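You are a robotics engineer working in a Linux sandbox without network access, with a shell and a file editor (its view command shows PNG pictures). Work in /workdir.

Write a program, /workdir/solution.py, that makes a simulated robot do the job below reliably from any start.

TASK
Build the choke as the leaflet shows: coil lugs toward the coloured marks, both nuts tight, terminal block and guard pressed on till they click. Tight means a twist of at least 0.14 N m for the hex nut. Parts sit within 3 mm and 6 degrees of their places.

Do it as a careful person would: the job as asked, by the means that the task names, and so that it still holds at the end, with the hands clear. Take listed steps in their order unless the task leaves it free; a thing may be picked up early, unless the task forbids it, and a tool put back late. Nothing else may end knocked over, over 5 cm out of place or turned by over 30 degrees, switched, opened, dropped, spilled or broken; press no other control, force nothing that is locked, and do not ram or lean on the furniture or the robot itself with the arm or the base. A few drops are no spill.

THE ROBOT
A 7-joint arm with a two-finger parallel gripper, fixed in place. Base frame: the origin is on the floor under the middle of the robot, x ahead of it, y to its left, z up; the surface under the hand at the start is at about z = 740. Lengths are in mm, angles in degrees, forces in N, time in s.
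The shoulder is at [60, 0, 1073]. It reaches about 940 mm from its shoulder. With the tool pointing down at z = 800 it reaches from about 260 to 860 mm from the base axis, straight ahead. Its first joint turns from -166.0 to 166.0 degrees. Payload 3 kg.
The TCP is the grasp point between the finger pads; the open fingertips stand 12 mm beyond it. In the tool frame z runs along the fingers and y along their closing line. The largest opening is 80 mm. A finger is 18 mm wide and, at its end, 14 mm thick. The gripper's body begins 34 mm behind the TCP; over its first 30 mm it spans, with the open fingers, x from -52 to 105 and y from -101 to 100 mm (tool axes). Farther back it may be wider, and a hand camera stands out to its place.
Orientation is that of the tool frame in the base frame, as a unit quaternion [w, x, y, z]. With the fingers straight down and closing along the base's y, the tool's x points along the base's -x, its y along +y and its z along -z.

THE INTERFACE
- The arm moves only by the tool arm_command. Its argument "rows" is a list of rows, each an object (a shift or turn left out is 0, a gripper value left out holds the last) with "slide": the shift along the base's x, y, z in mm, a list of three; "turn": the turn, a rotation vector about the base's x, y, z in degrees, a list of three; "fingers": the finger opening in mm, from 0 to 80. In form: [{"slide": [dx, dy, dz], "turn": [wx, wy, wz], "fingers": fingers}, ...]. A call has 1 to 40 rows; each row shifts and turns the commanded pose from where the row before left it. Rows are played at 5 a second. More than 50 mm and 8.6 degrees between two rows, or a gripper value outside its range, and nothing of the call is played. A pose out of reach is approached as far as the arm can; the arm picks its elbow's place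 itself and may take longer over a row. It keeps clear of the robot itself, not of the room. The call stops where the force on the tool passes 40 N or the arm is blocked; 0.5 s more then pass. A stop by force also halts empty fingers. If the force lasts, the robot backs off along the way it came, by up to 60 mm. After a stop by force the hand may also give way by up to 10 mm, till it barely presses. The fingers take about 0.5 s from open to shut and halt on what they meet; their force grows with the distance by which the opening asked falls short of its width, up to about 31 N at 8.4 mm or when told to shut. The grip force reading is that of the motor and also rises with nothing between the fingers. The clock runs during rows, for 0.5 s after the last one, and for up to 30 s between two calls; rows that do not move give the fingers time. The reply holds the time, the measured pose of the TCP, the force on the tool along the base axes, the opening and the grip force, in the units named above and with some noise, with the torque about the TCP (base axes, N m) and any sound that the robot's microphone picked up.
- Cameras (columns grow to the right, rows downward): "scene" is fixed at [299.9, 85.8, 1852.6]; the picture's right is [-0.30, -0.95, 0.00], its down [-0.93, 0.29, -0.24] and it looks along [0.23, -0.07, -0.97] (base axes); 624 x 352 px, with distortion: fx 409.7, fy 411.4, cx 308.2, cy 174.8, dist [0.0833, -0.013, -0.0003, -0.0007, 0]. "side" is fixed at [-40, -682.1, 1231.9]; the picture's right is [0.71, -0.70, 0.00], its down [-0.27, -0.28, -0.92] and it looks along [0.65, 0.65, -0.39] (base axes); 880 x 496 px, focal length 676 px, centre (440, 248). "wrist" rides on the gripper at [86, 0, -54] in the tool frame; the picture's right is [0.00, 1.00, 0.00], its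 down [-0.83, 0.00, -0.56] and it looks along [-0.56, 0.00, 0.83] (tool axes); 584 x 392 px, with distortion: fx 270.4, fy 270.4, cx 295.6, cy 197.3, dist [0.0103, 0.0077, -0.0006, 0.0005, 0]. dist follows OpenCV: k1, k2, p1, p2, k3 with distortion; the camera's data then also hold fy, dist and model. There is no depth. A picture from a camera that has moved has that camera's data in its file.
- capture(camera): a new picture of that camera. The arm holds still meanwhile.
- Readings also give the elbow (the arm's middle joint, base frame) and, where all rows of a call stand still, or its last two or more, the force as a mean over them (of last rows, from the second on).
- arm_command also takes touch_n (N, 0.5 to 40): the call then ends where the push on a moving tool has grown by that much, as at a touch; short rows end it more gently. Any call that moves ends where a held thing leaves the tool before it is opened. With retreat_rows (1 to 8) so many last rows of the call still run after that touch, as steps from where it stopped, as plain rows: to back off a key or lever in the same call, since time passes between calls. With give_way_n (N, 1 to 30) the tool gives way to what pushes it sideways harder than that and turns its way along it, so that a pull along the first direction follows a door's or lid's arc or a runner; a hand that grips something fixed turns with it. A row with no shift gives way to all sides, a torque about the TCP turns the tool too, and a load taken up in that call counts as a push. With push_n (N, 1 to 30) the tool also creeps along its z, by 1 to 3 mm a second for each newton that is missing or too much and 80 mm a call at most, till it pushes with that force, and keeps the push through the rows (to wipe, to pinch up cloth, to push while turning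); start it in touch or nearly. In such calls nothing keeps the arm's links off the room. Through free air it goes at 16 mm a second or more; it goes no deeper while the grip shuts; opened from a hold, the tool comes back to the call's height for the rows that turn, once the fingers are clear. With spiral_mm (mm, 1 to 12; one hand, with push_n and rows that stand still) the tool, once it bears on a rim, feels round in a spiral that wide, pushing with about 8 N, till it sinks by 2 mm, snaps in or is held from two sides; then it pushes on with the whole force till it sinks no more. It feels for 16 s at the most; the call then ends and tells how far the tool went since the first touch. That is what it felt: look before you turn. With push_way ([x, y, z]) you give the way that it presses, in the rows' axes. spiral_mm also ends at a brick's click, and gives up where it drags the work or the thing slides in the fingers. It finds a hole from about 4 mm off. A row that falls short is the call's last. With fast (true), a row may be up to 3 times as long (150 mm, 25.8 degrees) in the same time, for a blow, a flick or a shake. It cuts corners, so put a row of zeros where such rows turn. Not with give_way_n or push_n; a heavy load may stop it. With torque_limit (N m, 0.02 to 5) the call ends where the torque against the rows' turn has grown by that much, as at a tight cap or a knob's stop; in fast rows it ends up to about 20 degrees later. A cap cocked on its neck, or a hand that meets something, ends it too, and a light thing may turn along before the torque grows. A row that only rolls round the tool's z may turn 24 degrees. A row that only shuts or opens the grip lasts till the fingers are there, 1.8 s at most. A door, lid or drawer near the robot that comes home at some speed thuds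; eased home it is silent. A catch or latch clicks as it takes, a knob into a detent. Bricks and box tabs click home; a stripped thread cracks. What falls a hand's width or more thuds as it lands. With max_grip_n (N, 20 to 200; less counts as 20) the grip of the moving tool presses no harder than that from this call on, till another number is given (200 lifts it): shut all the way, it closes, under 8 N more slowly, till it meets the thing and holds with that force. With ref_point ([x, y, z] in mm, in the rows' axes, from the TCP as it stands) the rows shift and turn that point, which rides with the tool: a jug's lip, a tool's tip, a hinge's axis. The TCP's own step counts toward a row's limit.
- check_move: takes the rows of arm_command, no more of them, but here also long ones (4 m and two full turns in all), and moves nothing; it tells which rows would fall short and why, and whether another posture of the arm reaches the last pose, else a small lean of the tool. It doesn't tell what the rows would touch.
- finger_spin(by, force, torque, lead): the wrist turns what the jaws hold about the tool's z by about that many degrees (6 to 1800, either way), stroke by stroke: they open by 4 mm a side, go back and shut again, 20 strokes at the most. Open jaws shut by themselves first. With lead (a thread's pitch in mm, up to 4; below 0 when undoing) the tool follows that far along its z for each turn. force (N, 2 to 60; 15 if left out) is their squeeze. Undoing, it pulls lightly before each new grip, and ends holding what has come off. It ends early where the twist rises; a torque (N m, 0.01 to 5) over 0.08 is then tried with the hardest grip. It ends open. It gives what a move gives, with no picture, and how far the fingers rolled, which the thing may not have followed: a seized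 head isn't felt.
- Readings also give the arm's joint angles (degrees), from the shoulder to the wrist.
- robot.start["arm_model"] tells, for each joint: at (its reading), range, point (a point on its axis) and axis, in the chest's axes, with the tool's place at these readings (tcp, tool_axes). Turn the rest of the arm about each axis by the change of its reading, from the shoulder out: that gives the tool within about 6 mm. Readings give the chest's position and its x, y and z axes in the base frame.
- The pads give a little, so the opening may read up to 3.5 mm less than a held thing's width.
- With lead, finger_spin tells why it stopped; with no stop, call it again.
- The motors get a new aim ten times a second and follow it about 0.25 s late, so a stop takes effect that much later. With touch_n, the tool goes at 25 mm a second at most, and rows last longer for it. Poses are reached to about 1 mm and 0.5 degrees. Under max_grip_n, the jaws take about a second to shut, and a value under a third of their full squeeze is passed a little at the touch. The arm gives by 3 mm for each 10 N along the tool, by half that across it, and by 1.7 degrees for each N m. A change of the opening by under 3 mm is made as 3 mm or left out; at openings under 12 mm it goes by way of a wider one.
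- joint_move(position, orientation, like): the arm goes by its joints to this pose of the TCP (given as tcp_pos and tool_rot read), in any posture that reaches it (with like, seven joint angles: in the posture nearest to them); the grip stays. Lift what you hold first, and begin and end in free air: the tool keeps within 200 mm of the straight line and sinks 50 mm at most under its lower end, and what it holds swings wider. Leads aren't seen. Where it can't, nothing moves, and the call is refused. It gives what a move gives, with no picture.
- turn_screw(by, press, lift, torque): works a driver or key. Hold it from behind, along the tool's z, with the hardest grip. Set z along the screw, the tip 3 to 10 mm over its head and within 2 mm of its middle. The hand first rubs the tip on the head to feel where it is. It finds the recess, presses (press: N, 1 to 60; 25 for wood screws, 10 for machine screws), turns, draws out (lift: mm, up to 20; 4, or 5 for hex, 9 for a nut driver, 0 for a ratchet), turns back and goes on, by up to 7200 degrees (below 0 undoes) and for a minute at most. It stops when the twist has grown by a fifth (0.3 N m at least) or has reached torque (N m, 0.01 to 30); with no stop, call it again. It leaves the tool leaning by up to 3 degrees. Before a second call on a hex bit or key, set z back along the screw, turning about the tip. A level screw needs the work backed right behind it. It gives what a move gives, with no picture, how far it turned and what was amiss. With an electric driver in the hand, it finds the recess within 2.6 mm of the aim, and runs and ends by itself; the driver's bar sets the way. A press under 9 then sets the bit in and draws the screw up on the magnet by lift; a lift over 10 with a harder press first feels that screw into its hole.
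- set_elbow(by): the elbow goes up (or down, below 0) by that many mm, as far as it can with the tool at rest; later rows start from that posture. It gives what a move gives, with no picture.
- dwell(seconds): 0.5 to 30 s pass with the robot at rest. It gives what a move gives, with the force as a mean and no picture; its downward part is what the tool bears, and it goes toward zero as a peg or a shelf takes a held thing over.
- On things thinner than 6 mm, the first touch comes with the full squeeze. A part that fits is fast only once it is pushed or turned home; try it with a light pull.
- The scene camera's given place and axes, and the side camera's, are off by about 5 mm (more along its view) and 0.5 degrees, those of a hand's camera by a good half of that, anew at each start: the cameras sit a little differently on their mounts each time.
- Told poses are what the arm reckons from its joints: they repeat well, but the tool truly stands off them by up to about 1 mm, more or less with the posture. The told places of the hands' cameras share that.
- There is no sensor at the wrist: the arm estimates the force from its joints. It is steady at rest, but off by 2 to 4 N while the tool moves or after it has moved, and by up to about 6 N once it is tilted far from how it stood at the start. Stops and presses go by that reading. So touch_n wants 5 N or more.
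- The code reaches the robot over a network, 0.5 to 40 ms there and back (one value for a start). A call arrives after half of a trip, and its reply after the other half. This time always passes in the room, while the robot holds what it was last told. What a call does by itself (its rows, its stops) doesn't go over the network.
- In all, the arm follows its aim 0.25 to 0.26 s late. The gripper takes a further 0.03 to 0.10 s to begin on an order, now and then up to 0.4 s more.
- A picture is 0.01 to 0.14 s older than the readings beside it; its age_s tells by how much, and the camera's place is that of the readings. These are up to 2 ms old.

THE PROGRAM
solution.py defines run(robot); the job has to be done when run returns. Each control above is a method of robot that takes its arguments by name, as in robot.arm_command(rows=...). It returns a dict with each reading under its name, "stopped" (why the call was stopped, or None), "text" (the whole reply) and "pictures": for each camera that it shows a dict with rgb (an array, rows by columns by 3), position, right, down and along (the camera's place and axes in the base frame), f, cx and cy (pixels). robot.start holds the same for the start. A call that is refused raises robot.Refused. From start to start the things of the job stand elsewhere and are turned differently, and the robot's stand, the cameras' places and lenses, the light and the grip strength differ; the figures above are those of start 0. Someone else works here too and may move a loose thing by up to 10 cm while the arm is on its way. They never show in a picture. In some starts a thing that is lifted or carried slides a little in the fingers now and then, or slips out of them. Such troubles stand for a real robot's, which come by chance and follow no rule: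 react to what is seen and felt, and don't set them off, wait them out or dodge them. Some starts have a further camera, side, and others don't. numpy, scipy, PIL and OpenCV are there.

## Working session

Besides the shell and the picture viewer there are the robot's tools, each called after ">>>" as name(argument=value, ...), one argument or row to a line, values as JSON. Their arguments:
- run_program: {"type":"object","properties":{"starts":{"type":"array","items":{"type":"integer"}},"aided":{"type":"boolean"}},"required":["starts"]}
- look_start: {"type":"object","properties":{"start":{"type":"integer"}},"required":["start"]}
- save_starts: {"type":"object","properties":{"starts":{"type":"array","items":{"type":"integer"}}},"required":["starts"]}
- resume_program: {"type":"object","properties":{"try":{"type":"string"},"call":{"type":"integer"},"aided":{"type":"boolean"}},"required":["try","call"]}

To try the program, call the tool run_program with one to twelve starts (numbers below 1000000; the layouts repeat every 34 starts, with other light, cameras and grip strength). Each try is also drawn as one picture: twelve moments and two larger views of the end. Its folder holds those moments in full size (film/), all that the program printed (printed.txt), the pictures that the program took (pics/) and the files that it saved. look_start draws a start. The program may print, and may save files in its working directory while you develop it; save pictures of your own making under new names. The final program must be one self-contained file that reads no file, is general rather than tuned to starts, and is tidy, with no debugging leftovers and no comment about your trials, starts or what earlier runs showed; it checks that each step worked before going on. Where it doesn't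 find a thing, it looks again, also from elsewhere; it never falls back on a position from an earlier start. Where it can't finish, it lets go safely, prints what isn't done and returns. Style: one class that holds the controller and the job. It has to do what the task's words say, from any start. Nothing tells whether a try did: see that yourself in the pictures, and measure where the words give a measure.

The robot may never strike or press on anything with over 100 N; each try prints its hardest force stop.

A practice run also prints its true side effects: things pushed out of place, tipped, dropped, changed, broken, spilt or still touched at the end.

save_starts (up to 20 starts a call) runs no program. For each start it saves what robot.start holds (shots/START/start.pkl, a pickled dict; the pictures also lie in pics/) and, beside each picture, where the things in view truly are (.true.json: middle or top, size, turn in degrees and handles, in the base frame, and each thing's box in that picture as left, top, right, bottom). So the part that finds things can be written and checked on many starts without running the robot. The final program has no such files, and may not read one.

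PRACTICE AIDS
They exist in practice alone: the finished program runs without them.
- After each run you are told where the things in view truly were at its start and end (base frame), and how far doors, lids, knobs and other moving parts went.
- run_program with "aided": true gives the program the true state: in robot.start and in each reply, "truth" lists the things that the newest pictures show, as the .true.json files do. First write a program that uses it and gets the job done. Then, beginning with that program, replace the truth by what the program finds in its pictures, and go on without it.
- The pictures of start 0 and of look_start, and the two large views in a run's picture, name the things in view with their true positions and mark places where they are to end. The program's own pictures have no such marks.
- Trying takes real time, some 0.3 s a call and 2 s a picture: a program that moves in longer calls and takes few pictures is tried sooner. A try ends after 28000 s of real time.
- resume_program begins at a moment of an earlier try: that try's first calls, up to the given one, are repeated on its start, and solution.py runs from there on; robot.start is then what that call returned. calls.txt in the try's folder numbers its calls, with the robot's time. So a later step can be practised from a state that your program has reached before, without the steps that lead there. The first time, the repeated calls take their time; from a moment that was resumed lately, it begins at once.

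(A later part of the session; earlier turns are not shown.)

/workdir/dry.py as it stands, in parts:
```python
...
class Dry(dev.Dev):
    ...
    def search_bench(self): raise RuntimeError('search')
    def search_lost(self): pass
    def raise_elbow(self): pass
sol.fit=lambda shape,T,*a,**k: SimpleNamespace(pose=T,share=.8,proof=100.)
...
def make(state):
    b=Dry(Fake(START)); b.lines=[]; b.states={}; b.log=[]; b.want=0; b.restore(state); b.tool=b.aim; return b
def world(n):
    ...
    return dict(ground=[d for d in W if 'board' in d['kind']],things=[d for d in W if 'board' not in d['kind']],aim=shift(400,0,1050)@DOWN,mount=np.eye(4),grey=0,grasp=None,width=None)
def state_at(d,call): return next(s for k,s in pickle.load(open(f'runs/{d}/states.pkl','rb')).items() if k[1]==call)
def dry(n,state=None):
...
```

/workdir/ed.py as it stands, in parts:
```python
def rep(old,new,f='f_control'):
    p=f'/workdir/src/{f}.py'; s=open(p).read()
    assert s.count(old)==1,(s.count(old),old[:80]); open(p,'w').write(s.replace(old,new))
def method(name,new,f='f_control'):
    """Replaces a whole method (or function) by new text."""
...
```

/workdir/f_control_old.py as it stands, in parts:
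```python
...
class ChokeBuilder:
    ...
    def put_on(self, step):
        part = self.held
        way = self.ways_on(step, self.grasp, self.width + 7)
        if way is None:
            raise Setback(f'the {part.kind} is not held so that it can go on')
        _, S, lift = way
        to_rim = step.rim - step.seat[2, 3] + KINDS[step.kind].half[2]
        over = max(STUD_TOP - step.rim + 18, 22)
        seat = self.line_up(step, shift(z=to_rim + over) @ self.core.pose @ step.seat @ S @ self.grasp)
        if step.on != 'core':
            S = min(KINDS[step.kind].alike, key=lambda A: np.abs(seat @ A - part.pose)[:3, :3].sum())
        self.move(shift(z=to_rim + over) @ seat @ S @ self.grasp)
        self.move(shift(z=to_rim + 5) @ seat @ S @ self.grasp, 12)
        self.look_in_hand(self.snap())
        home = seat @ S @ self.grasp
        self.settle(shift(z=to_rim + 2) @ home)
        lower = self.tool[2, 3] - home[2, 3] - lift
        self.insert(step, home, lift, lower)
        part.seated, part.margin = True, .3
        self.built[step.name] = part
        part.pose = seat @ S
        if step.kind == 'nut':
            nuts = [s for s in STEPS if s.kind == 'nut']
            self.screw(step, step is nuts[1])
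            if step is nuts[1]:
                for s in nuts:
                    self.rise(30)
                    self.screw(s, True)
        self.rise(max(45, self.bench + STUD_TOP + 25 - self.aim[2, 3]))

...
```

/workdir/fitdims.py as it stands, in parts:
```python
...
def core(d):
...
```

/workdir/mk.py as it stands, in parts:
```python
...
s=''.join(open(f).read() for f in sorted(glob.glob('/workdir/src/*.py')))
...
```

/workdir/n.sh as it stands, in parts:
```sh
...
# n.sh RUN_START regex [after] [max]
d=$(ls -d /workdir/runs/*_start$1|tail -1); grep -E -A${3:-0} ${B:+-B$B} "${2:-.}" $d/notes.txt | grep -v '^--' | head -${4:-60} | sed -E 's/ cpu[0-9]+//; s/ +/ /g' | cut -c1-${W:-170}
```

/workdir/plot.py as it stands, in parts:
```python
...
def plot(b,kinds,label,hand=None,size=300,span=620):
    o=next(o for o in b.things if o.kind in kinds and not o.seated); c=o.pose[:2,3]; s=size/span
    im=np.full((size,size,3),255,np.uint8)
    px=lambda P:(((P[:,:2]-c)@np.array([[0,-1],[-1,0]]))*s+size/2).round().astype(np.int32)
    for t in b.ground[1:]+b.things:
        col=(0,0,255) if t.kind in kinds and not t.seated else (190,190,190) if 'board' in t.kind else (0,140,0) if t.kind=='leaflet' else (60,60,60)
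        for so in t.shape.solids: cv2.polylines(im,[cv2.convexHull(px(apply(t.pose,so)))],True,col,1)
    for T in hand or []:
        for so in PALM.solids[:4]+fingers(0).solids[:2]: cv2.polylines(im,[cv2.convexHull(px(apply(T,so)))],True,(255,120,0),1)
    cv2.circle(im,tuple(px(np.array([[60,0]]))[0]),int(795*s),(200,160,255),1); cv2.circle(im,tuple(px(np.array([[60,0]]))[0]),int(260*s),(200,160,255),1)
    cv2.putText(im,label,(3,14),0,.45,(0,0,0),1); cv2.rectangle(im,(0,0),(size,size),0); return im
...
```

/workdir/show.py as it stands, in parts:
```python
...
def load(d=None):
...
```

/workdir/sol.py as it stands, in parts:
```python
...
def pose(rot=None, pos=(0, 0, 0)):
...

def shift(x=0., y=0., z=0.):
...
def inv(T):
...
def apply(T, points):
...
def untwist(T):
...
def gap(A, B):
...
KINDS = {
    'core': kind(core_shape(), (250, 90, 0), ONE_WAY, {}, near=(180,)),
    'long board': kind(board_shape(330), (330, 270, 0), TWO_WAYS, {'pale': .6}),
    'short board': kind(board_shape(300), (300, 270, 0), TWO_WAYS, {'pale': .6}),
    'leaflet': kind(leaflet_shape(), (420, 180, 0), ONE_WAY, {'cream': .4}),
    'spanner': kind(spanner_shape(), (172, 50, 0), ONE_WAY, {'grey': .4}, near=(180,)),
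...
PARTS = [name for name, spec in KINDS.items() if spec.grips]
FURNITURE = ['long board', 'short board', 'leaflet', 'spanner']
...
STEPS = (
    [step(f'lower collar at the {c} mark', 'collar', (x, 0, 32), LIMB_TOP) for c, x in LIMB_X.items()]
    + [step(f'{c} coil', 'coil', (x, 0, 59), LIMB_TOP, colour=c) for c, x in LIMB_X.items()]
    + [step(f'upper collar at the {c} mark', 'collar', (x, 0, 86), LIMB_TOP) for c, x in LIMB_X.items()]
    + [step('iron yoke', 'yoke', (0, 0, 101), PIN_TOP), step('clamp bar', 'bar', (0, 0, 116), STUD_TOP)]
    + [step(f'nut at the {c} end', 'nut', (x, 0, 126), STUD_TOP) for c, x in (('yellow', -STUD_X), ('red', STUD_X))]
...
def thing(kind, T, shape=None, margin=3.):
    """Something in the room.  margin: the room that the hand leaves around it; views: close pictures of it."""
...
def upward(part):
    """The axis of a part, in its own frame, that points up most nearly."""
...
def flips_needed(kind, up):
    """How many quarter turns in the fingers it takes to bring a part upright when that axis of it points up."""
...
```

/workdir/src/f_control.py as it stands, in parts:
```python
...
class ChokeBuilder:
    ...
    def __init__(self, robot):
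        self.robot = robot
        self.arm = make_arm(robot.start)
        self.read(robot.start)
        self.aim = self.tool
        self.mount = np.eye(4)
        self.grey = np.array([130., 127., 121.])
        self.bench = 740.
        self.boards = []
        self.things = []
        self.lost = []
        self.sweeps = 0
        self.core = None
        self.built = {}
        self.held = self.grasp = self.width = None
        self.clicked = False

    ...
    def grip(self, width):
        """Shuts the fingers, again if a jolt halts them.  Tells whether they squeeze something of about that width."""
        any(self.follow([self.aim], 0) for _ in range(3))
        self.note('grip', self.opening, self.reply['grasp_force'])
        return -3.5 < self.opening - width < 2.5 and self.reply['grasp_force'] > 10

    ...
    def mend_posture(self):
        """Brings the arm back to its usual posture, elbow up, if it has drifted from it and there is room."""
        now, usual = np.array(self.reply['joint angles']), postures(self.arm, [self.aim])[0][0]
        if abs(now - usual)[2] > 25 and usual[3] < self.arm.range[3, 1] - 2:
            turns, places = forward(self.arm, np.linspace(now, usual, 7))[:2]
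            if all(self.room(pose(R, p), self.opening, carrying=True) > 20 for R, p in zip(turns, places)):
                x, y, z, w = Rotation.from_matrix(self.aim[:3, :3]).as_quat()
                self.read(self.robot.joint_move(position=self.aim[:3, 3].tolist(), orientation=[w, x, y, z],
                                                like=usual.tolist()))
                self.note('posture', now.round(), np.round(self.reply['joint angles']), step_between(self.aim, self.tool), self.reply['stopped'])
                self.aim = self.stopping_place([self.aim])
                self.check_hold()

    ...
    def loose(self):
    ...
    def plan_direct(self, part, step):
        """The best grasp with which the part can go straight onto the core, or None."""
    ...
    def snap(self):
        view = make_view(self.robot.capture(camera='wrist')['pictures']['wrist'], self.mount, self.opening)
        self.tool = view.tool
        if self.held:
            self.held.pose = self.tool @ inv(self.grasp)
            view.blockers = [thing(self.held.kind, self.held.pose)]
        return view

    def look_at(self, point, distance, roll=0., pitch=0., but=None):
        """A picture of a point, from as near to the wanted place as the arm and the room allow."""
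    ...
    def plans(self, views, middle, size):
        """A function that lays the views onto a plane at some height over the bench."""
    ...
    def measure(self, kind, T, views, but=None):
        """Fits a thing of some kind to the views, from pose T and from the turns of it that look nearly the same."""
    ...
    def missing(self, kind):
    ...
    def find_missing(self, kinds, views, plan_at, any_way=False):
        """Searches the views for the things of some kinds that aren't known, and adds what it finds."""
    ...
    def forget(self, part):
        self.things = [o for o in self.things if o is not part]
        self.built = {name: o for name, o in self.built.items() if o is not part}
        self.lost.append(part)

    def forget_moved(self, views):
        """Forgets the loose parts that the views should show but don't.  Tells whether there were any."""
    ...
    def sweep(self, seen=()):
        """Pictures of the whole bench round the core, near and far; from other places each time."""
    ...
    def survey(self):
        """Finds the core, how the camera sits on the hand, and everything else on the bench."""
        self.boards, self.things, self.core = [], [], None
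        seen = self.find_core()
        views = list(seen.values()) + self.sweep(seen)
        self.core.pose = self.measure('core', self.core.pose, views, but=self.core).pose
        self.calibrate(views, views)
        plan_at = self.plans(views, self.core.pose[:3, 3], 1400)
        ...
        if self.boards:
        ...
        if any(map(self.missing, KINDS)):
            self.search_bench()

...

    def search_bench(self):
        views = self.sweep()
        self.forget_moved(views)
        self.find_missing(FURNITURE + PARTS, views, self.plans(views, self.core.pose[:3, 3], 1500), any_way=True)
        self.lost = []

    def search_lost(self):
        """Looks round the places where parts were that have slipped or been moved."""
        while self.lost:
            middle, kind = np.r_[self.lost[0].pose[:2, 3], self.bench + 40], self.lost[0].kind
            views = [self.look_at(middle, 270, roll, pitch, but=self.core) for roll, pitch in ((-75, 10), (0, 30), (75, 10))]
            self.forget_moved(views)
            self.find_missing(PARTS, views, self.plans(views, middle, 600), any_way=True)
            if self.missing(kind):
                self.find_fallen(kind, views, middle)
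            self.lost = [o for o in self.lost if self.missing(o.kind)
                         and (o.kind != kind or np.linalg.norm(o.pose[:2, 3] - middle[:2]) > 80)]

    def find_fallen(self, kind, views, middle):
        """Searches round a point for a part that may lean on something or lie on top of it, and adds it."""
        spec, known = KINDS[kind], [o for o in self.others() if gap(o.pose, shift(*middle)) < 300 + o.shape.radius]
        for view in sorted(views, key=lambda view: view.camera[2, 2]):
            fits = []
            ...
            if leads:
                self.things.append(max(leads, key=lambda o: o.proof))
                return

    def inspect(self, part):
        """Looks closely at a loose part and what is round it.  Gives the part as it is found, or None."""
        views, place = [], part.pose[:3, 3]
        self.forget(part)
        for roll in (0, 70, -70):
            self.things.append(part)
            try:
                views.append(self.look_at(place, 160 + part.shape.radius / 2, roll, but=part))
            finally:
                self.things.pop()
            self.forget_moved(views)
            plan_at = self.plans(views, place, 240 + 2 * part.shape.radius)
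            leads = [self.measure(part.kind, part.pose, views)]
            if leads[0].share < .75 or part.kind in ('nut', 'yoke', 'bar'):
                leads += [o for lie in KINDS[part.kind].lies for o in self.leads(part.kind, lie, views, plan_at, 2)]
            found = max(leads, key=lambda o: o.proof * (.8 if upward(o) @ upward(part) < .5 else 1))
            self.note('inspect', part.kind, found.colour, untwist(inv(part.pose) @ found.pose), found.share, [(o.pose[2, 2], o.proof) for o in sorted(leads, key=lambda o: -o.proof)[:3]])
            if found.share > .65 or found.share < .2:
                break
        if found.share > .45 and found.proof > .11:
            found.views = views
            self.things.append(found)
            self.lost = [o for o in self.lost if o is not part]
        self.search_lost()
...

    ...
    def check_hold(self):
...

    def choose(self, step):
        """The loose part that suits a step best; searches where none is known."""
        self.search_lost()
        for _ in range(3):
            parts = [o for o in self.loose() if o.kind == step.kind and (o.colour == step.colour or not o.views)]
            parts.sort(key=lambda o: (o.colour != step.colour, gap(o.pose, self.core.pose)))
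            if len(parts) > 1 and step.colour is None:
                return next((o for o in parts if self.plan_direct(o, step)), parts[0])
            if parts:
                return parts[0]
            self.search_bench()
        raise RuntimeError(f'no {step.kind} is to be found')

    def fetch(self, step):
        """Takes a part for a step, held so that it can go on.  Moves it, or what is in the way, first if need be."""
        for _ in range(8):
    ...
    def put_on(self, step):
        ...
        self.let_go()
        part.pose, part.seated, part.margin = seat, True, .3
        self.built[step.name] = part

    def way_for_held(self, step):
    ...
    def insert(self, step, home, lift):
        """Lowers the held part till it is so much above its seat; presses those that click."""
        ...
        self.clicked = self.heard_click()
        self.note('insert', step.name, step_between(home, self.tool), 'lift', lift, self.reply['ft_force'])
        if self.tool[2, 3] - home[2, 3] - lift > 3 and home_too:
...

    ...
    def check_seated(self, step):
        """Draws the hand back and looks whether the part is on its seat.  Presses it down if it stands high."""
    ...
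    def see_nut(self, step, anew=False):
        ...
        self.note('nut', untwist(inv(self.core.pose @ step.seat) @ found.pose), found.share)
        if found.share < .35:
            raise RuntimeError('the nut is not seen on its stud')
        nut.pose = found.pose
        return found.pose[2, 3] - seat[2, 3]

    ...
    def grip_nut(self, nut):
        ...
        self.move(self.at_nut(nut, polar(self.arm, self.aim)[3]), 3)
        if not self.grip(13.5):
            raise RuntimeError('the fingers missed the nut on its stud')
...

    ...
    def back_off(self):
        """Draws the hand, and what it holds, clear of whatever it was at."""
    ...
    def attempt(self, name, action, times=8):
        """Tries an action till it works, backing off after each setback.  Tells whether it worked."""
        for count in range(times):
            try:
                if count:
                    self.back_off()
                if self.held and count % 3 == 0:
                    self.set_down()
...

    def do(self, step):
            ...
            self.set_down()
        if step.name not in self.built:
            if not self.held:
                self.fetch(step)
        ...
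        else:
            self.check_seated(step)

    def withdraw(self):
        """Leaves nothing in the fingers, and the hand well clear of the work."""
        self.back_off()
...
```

```bash
cd /workdir && python - <<'E'
from ed import *
method('inspect','''
    def inspect(self, part):
        """Looks closely at a loose part and what is round it.  Gives the part as it is found, or None."""
        views = []
        for roll in np.roll((0, 70, -70), self.setbacks):
            views.append(self.look_at(part.pose[:3, 3], 160 + part.shape.radius / 2, roll, but=part))
            self.forget(part)
            self.forget_moved(views)
            plan_at = self.plans(views, part.pose[:3, 3], 240 + 2 * part.shape.radius)
            leads = [self.measure(part.kind, part.pose, views)]
            leads += [o for lie in KINDS[part.kind].lies for o in self.leads(part.kind, lie, views, plan_at, 2)]
            found = max(leads, key=lambda o: o.proof * (.85 if flips_needed(o.kind, upward(o)) else 1))
            self.note('inspect', part.kind, found.colour, untwist(inv(part.pose) @ found.pose), found.share, [(o.pose[2, 2], o.proof) for o in sorted(leads, key=lambda o: -o.proof)[:3]])
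            if found.share < (.45 if len(views) == 3 else .3) or found.proof < .08:
                break
            self.lost = [o for o in self.lost if o is not part]
            self.things.append(found)
            part, part.views = found, views
            if found.share > .62 and not self.setbacks:
                break
        self.search_lost()
        return part if any(o is part for o in self.things) else None
''')
rep("            part, part.views = found, views\n","            part, found.views = found, views\n")
rep("""        self.sweeps = 0
""","""        self.sweeps = self.setbacks = 0
""")
rep("""        self.built = {}
""","""        self.built = {}
        self.done = set()
""")
rep("""        self.built = {name: o for name, o in self.built.items() if o is not part}
""","""        self.built = {name: o for name, o in self.built.items() if o is not part}
        self.done &= set(self.built)
""")
rep("return -3.5 < self.opening - width < 2.5 and","return -1.9 < self.opening - width < 1.4 and")
rep("if not self.grip(13.5):","if not self.grip(13.3):")
method('search_bench','''
    def search_bench(self):
        """Looks all over the bench, and then at the core, for whatever is missing."""
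        views = self.sweep()
        self.forget_moved(views)
        self.find_missing(FURNITURE + PARTS, views, self.plans(views, self.core.pose[:3, 3], 1500), any_way=True)
        self.lost = [thing(kind, self.core.pose @ shift(x)) for kind in PARTS if self.missing(kind) for x in (-65, 65)]
        self.search_lost()
''')
method('search_lost','''
    def search_lost(self):
        """Looks round the places where parts were that have slipped or been moved.  Tells whether it found them."""
        kinds = {o.kind for o in self.lost}
        while self.lost:
            middle, kind = np.r_[self.lost[0].pose[:2, 3], self.bench + 40], self.lost[0].kind
            views = [self.look_at(middle, 270, roll, pitch, but=self.core) for roll, pitch in ((-75, 10), (0, 30), (75, 10))]
            self.forget_moved(views)
            self.find_missing(PARTS, views, self.plans(views, middle, 600), any_way=True)
            if self.missing(kind):
                self.find_fallen(kind, views, middle)
            self.lost = [o for o in self.lost if self.missing(o.kind)
                         and (o.kind != kind or np.linalg.norm(o.pose[:2, 3] - middle[:2]) > 80)]
        return not any(map(self.missing, kinds))
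''')
rep("""                self.things.append(max(leads, key=lambda o: o.proof))
                return
""",'''                self.things.append(max(leads, key=lambda o: o.proof))
                self.count_if_seated(self.things[-1])
                return

    def count_if_seated(self, part):
        """Counts a part as put on if it has fallen onto a seat that it suits."""
        for step in STEPS:
            if (step.kind, step.colour) == (part.kind, part.colour) and step.name not in self.built:
                seat = self.core.pose @ step.seat
                off = min((untwist(inv(seat @ S) @ part.pose) for S in KINDS[step.kind].alike), key=np.linalg.norm)
                height, turned = (20, 40) if step.kind == 'nut' else (3, 5)
                if (np.abs(off) < (2.5, 2.5, height, 6, 6, turned)).all():
                    part.pose = part.pose if step.kind == 'nut' else seat
                    self.clicked = False
                    self.count_as_built(step, part)

    def count_as_built(self, step, part):
        part.seated, part.margin = True, .3
        self.built[step.name] = part
''')
rep("""        part.pose, part.seated, part.margin = seat, True, .3
        self.built[step.name] = part
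""","""        part.pose = seat
        self.count_as_built(step, part)
""")
method('choose','''
    def choose(self, step):
        """The loose part that suits a step best, one that has fallen on the core first; searches where none is known."""
        for _ in range(3):
            parts = [o for o in self.loose() if o.kind == step.kind and (o.colour == step.colour or not o.views)]
            parts.sort(key=lambda o: (o.colour != step.colour, gap(o.pose, self.core.pose)))
            fallen = [o for o in parts if (np.abs(apply(inv(self.core.pose), o.pose[:3, 3])) < PLATE.high + 20)[:2].all()]
            if len(parts) > 1 and step.colour is None:
                return fallen[0] if fallen and self.setbacks < 4 else next(
                    (o for o in parts if self.plan_direct(o, step)), parts[0])
            if parts:
                return parts[0]
            self.search_bench()
        raise RuntimeError(f'no {step.kind} is to be found')
''')
rep("""        if found.share < .35:
            raise RuntimeError('the nut is not seen on its stud')""","""        if found.share < .35:
            if self.setbacks:
                self.forget(nut)
            raise RuntimeError('the nut is not seen on its stud')""")
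rep("""        for count in range(times):
            try:
                if count:
                    self.back_off()
                if self.held and count % 3 == 0:""","""        for self.setbacks in range(times):
            try:
                if self.setbacks:
                    self.back_off()
                if self.held and self.setbacks % 3 == 0:""")
rep("""        if step.name not in self.built:
            if not self.held:""","""        if not self.held and not self.search_lost():
            self.search_bench()
        if step.name not in self.built:
            if not self.held:""")
rep("""            self.check_seated(step)

""","""            self.check_seated(step)
        self.done.add(step.name)

""")
method('run','''
    def to_do(self):
        return [step for step in STEPS if step.name not in self.done]

    def run(self):
        going = self.attempt('survey', self.survey, 3)
        for _ in range(2 * len(STEPS)):
            if going and self.to_do():
                going = self.attempt(self.to_do()[0].name, lambda: self.do(self.to_do()[0]))
        self.attempt('withdrawing', self.withdraw, 4)
        print('Not done: ' + ', '.join(step.name for step in self.to_do()) if self.to_do() else 'The choke is built.')

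''')
E
tail -22 src/f_control.py
cat > dev.py <<'E'
import sys,time,pickle,traceback,copy; sys.path.insert(0,'/workdir')
import sol
from sol import *
np.set_printoptions(suppress=True,precision=2,linewidth=250)
def fmt(w):
    if isinstance(w,(float,np.floating)): return f'{w:.2f}'
    if isinstance(w,(tuple,list)): return '('+' '.join(map(fmt,w))+')'
    return str(w).replace('\n',' ')
class Dev(ChokeBuilder):
    drop=0; drop_at=None; drops=0; window=(0,16); most=99; kinds=None
    def note(self,*w): print(f"{self.reply['clock']:.0f}",f'c{self.robot.n}',f'v{len(self.log)-1}',f'cpu{time.process_time()-self.t0:.0f}',*map(fmt,w),file=self.out,flush=True)
    def note_stop(self,ended):
        if not ended: self.note('stop',str(self.reply['stopped']).replace('the force on the tool ','').split(';')[0],self.tool[:3,3],self.reply['ft_force'],np.round(self.reply['joint angles']))
        if self.reply.get('heard'): self.note('heard',self.reply['heard'])
    def take(self,part,g):
        ok=super().take(part,g)
        self.drop_at=None
        if ok and self.drops<self.most and self.rng.random()<self.drop and (not self.kinds or part.kind in self.kinds): self.drop_at=self.reply['clock']+self.rng.uniform(*self.window)
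        return ok
    def follow(self,path,opening=None,**o):
        if self.held and self.drop_at is not None and not o and opening is None:
            k=max(0,int((self.drop_at-self.reply['clock'])*5))
            if k<len(path):
                self.drop_at=None; self.drops+=1
                if k: super().follow(path[:k])
                self.note('DROP',self.held.kind,untwist(inv(self.core.pose)@self.tool@inv(self.grasp)).round())
                super().follow([self.aim]*2,min(80,self.opening+12)); self.opening=0; self.check_hold()
        return super().follow(path,opening,**o)
    def snap(self):
        v=super().snap(); w=copy.copy(v); w.blockers=[]; w.rgb=cv2.imencode('.png',v.rgb)[1]
        self.log.append((w,[(o.kind,o.pose.copy(),o is self.held) for o in self.boards+self.things])); return v
    def do(self,step):
        self.states[(step.name,self.robot.n)]=self.state(); super().do(step)
    def state(self):
        def bare(o): return dict(kind=o.kind,pose=o.pose.copy(),colour=o.colour,seated=o.seated,margin=o.margin,name=next((n for n,b in self.built.items() if b is o),None),held=o is self.held)
        return dict(ground=[bare(o) for o in self.boards],things=[bare(o) for o in self.things],lost=[bare(o) for o in self.lost],done=set(self.done),aim=self.aim,mount=self.mount,grey=self.grey,grasp=self.grasp,width=self.width)
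    def restore(self,s):
        def full(d):
            o=thing(d['kind'],d['pose'],margin=d['margin']); o.colour=d['colour']; o.seated=d['seated']
            if d['name']: self.built[d['name']]=o
            if d['held']: self.held=o
            if d['kind']=='core': self.core=o
            return o
        self.boards=[full(d) for d in s['ground']]; self.things=[full(d) for d in s['things']]; self.lost=[full(d) for d in s.get('lost',[])]
        self.done=set(s.get('done',self.built))
        self.aim,self.mount,self.grey,self.grasp,self.width=(s[k] for k in('aim','mount','grey','grasp','width'))
class Count:
    def __init__(s,r): s.r=r; s.n=0; s.start=r.start; s.Refused=r.Refused
    def __getattr__(s,k):
        f=getattr(s.r,k)
        def g(**kw): s.n+=1; return f(**kw)
        return g
def run(robot,resume=None,last=None,**drop):
    b=Dev(Count(robot)); b.out=open('notes.txt','w'); b.log=[]; b.states={}; b.t0=time.process_time(); vars(b).update(drop)
    b.rng=np.random.default_rng(int(robot.start['pictures']['scene']['rgb'].sum()) if robot.start.get('pictures',{}).get('scene') else 0)
    if resume:
        d,call=resume; key,s=next((k,s) for k,s in pickle.load(open(f'/workdir/runs/{d}/states.pkl','rb')).items() if k[1]==call)
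        b.restore(s); b.robot.n=call; b.survey=lambda:None
    if last is not None:
        todo=b.to_do; b.to_do=lambda: [s for s in todo() if STEPS.index(s)<=last]
    try: b.run()
    except Exception: traceback.print_exc(file=b.out); print('CRASH')
    b.note('END'); b.out.close(); pickle.dump(b.log,open('log.pkl','wb')); pickle.dump(b.states,open('states.pkl','wb'))
E
sed -i 's/b.ground\[1:\]/b.boards/g' t2.py plot.py; sed -i 's/    def raise_elbow(self): pass/    def mend_posture(self): pass/; s/    def search_lost(self): pass/    def search_lost(self): return True/; s/b.lines=\[\];/b.lines=[]; b.rng=np.random.default_rng(0);/' dry.py
export OMP_NUM_THREADS=1 OPENBLAS_NUM_THREADS=1; python mk.py; timeout 500 python dry.py 13,14,22,6 | cut -c1-250
```

```text
        else:
            self.check_seated(step)
        self.done.add(step.name)

    def withdraw(self):
        """Leaves nothing in the fingers, and the hand well clear of the work."""
        self.back_off()
        self.rise(max(0, self.bench + 260 - self.aim[2, 3]))

    def to_do(self):
        return [step for step in STEPS if step.name not in self.done]

    def run(self):
        going = self.attempt('survey', self.survey, 3)
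        for _ in range(2 * len(STEPS)):
            if going and self.to_do():
                going = self.attempt(self.to_do()[0].name, lambda: self.do(self.to_do()[0]))
        self.attempt('withdrawing', self.withdraw, 4)
        print('Not done: ' + ', '.join(step.name for step in self.to_do()) if self.to_do() else 'The choke is built.')

def run(robot):
    ChokeBuilder(robot).run()
13: cpu 12 motion 509s setbacks 0 coil(48,55) DRAG bar bar(24,32)
14: cpu 11 motion 428s setbacks 2 coil(48,0)
    FAIL upper collar at the red mark: the collar lies so that the hand cannot take it r=242 in core [ 170. -165.    7.] up [0. 0. 1.]
22: cpu 14 motion 598s setbacks 0 coil(59,25) DRAG collar collar(50,-10) yoke(22,-32) yoke(24,-62) bar(24,18) nut(15,32)
6: cpu 12 motion 582s setbacks 0 coil(59,-46) collar(50,-18) PUSH block block(32,-10) PUSH guard guard(33,25)
```

```bash
cd /workdir && ls && wc -l src/*.py
```

```text
M0.npy
M1.npy
__pycache__
cal0.pkl
dev.py
devsol.py
dry.py
ed.py
f2.py
f3.py
f4.py
f_control_old.py
final.py
fitdims.py
geo.py
keep.py
log0.pkl
log1.pkl
mk.py
mkworld.py
n.sh
pics
plot.py
r2
runs
shots
show.py
sol.py
solution.py
src
src_020
start0
surv.py
sv.py
t1.py
t2.py
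t3.py
t4.py
tr.py
v
why.py
x.py
   207 src/a_geometry.py
   188 src/b_parts.py
   143 src/c_vision.py
   196 src/d_search.py
    72 src/e_arm.py
  1170 src/f_control.py
  1976 total
```

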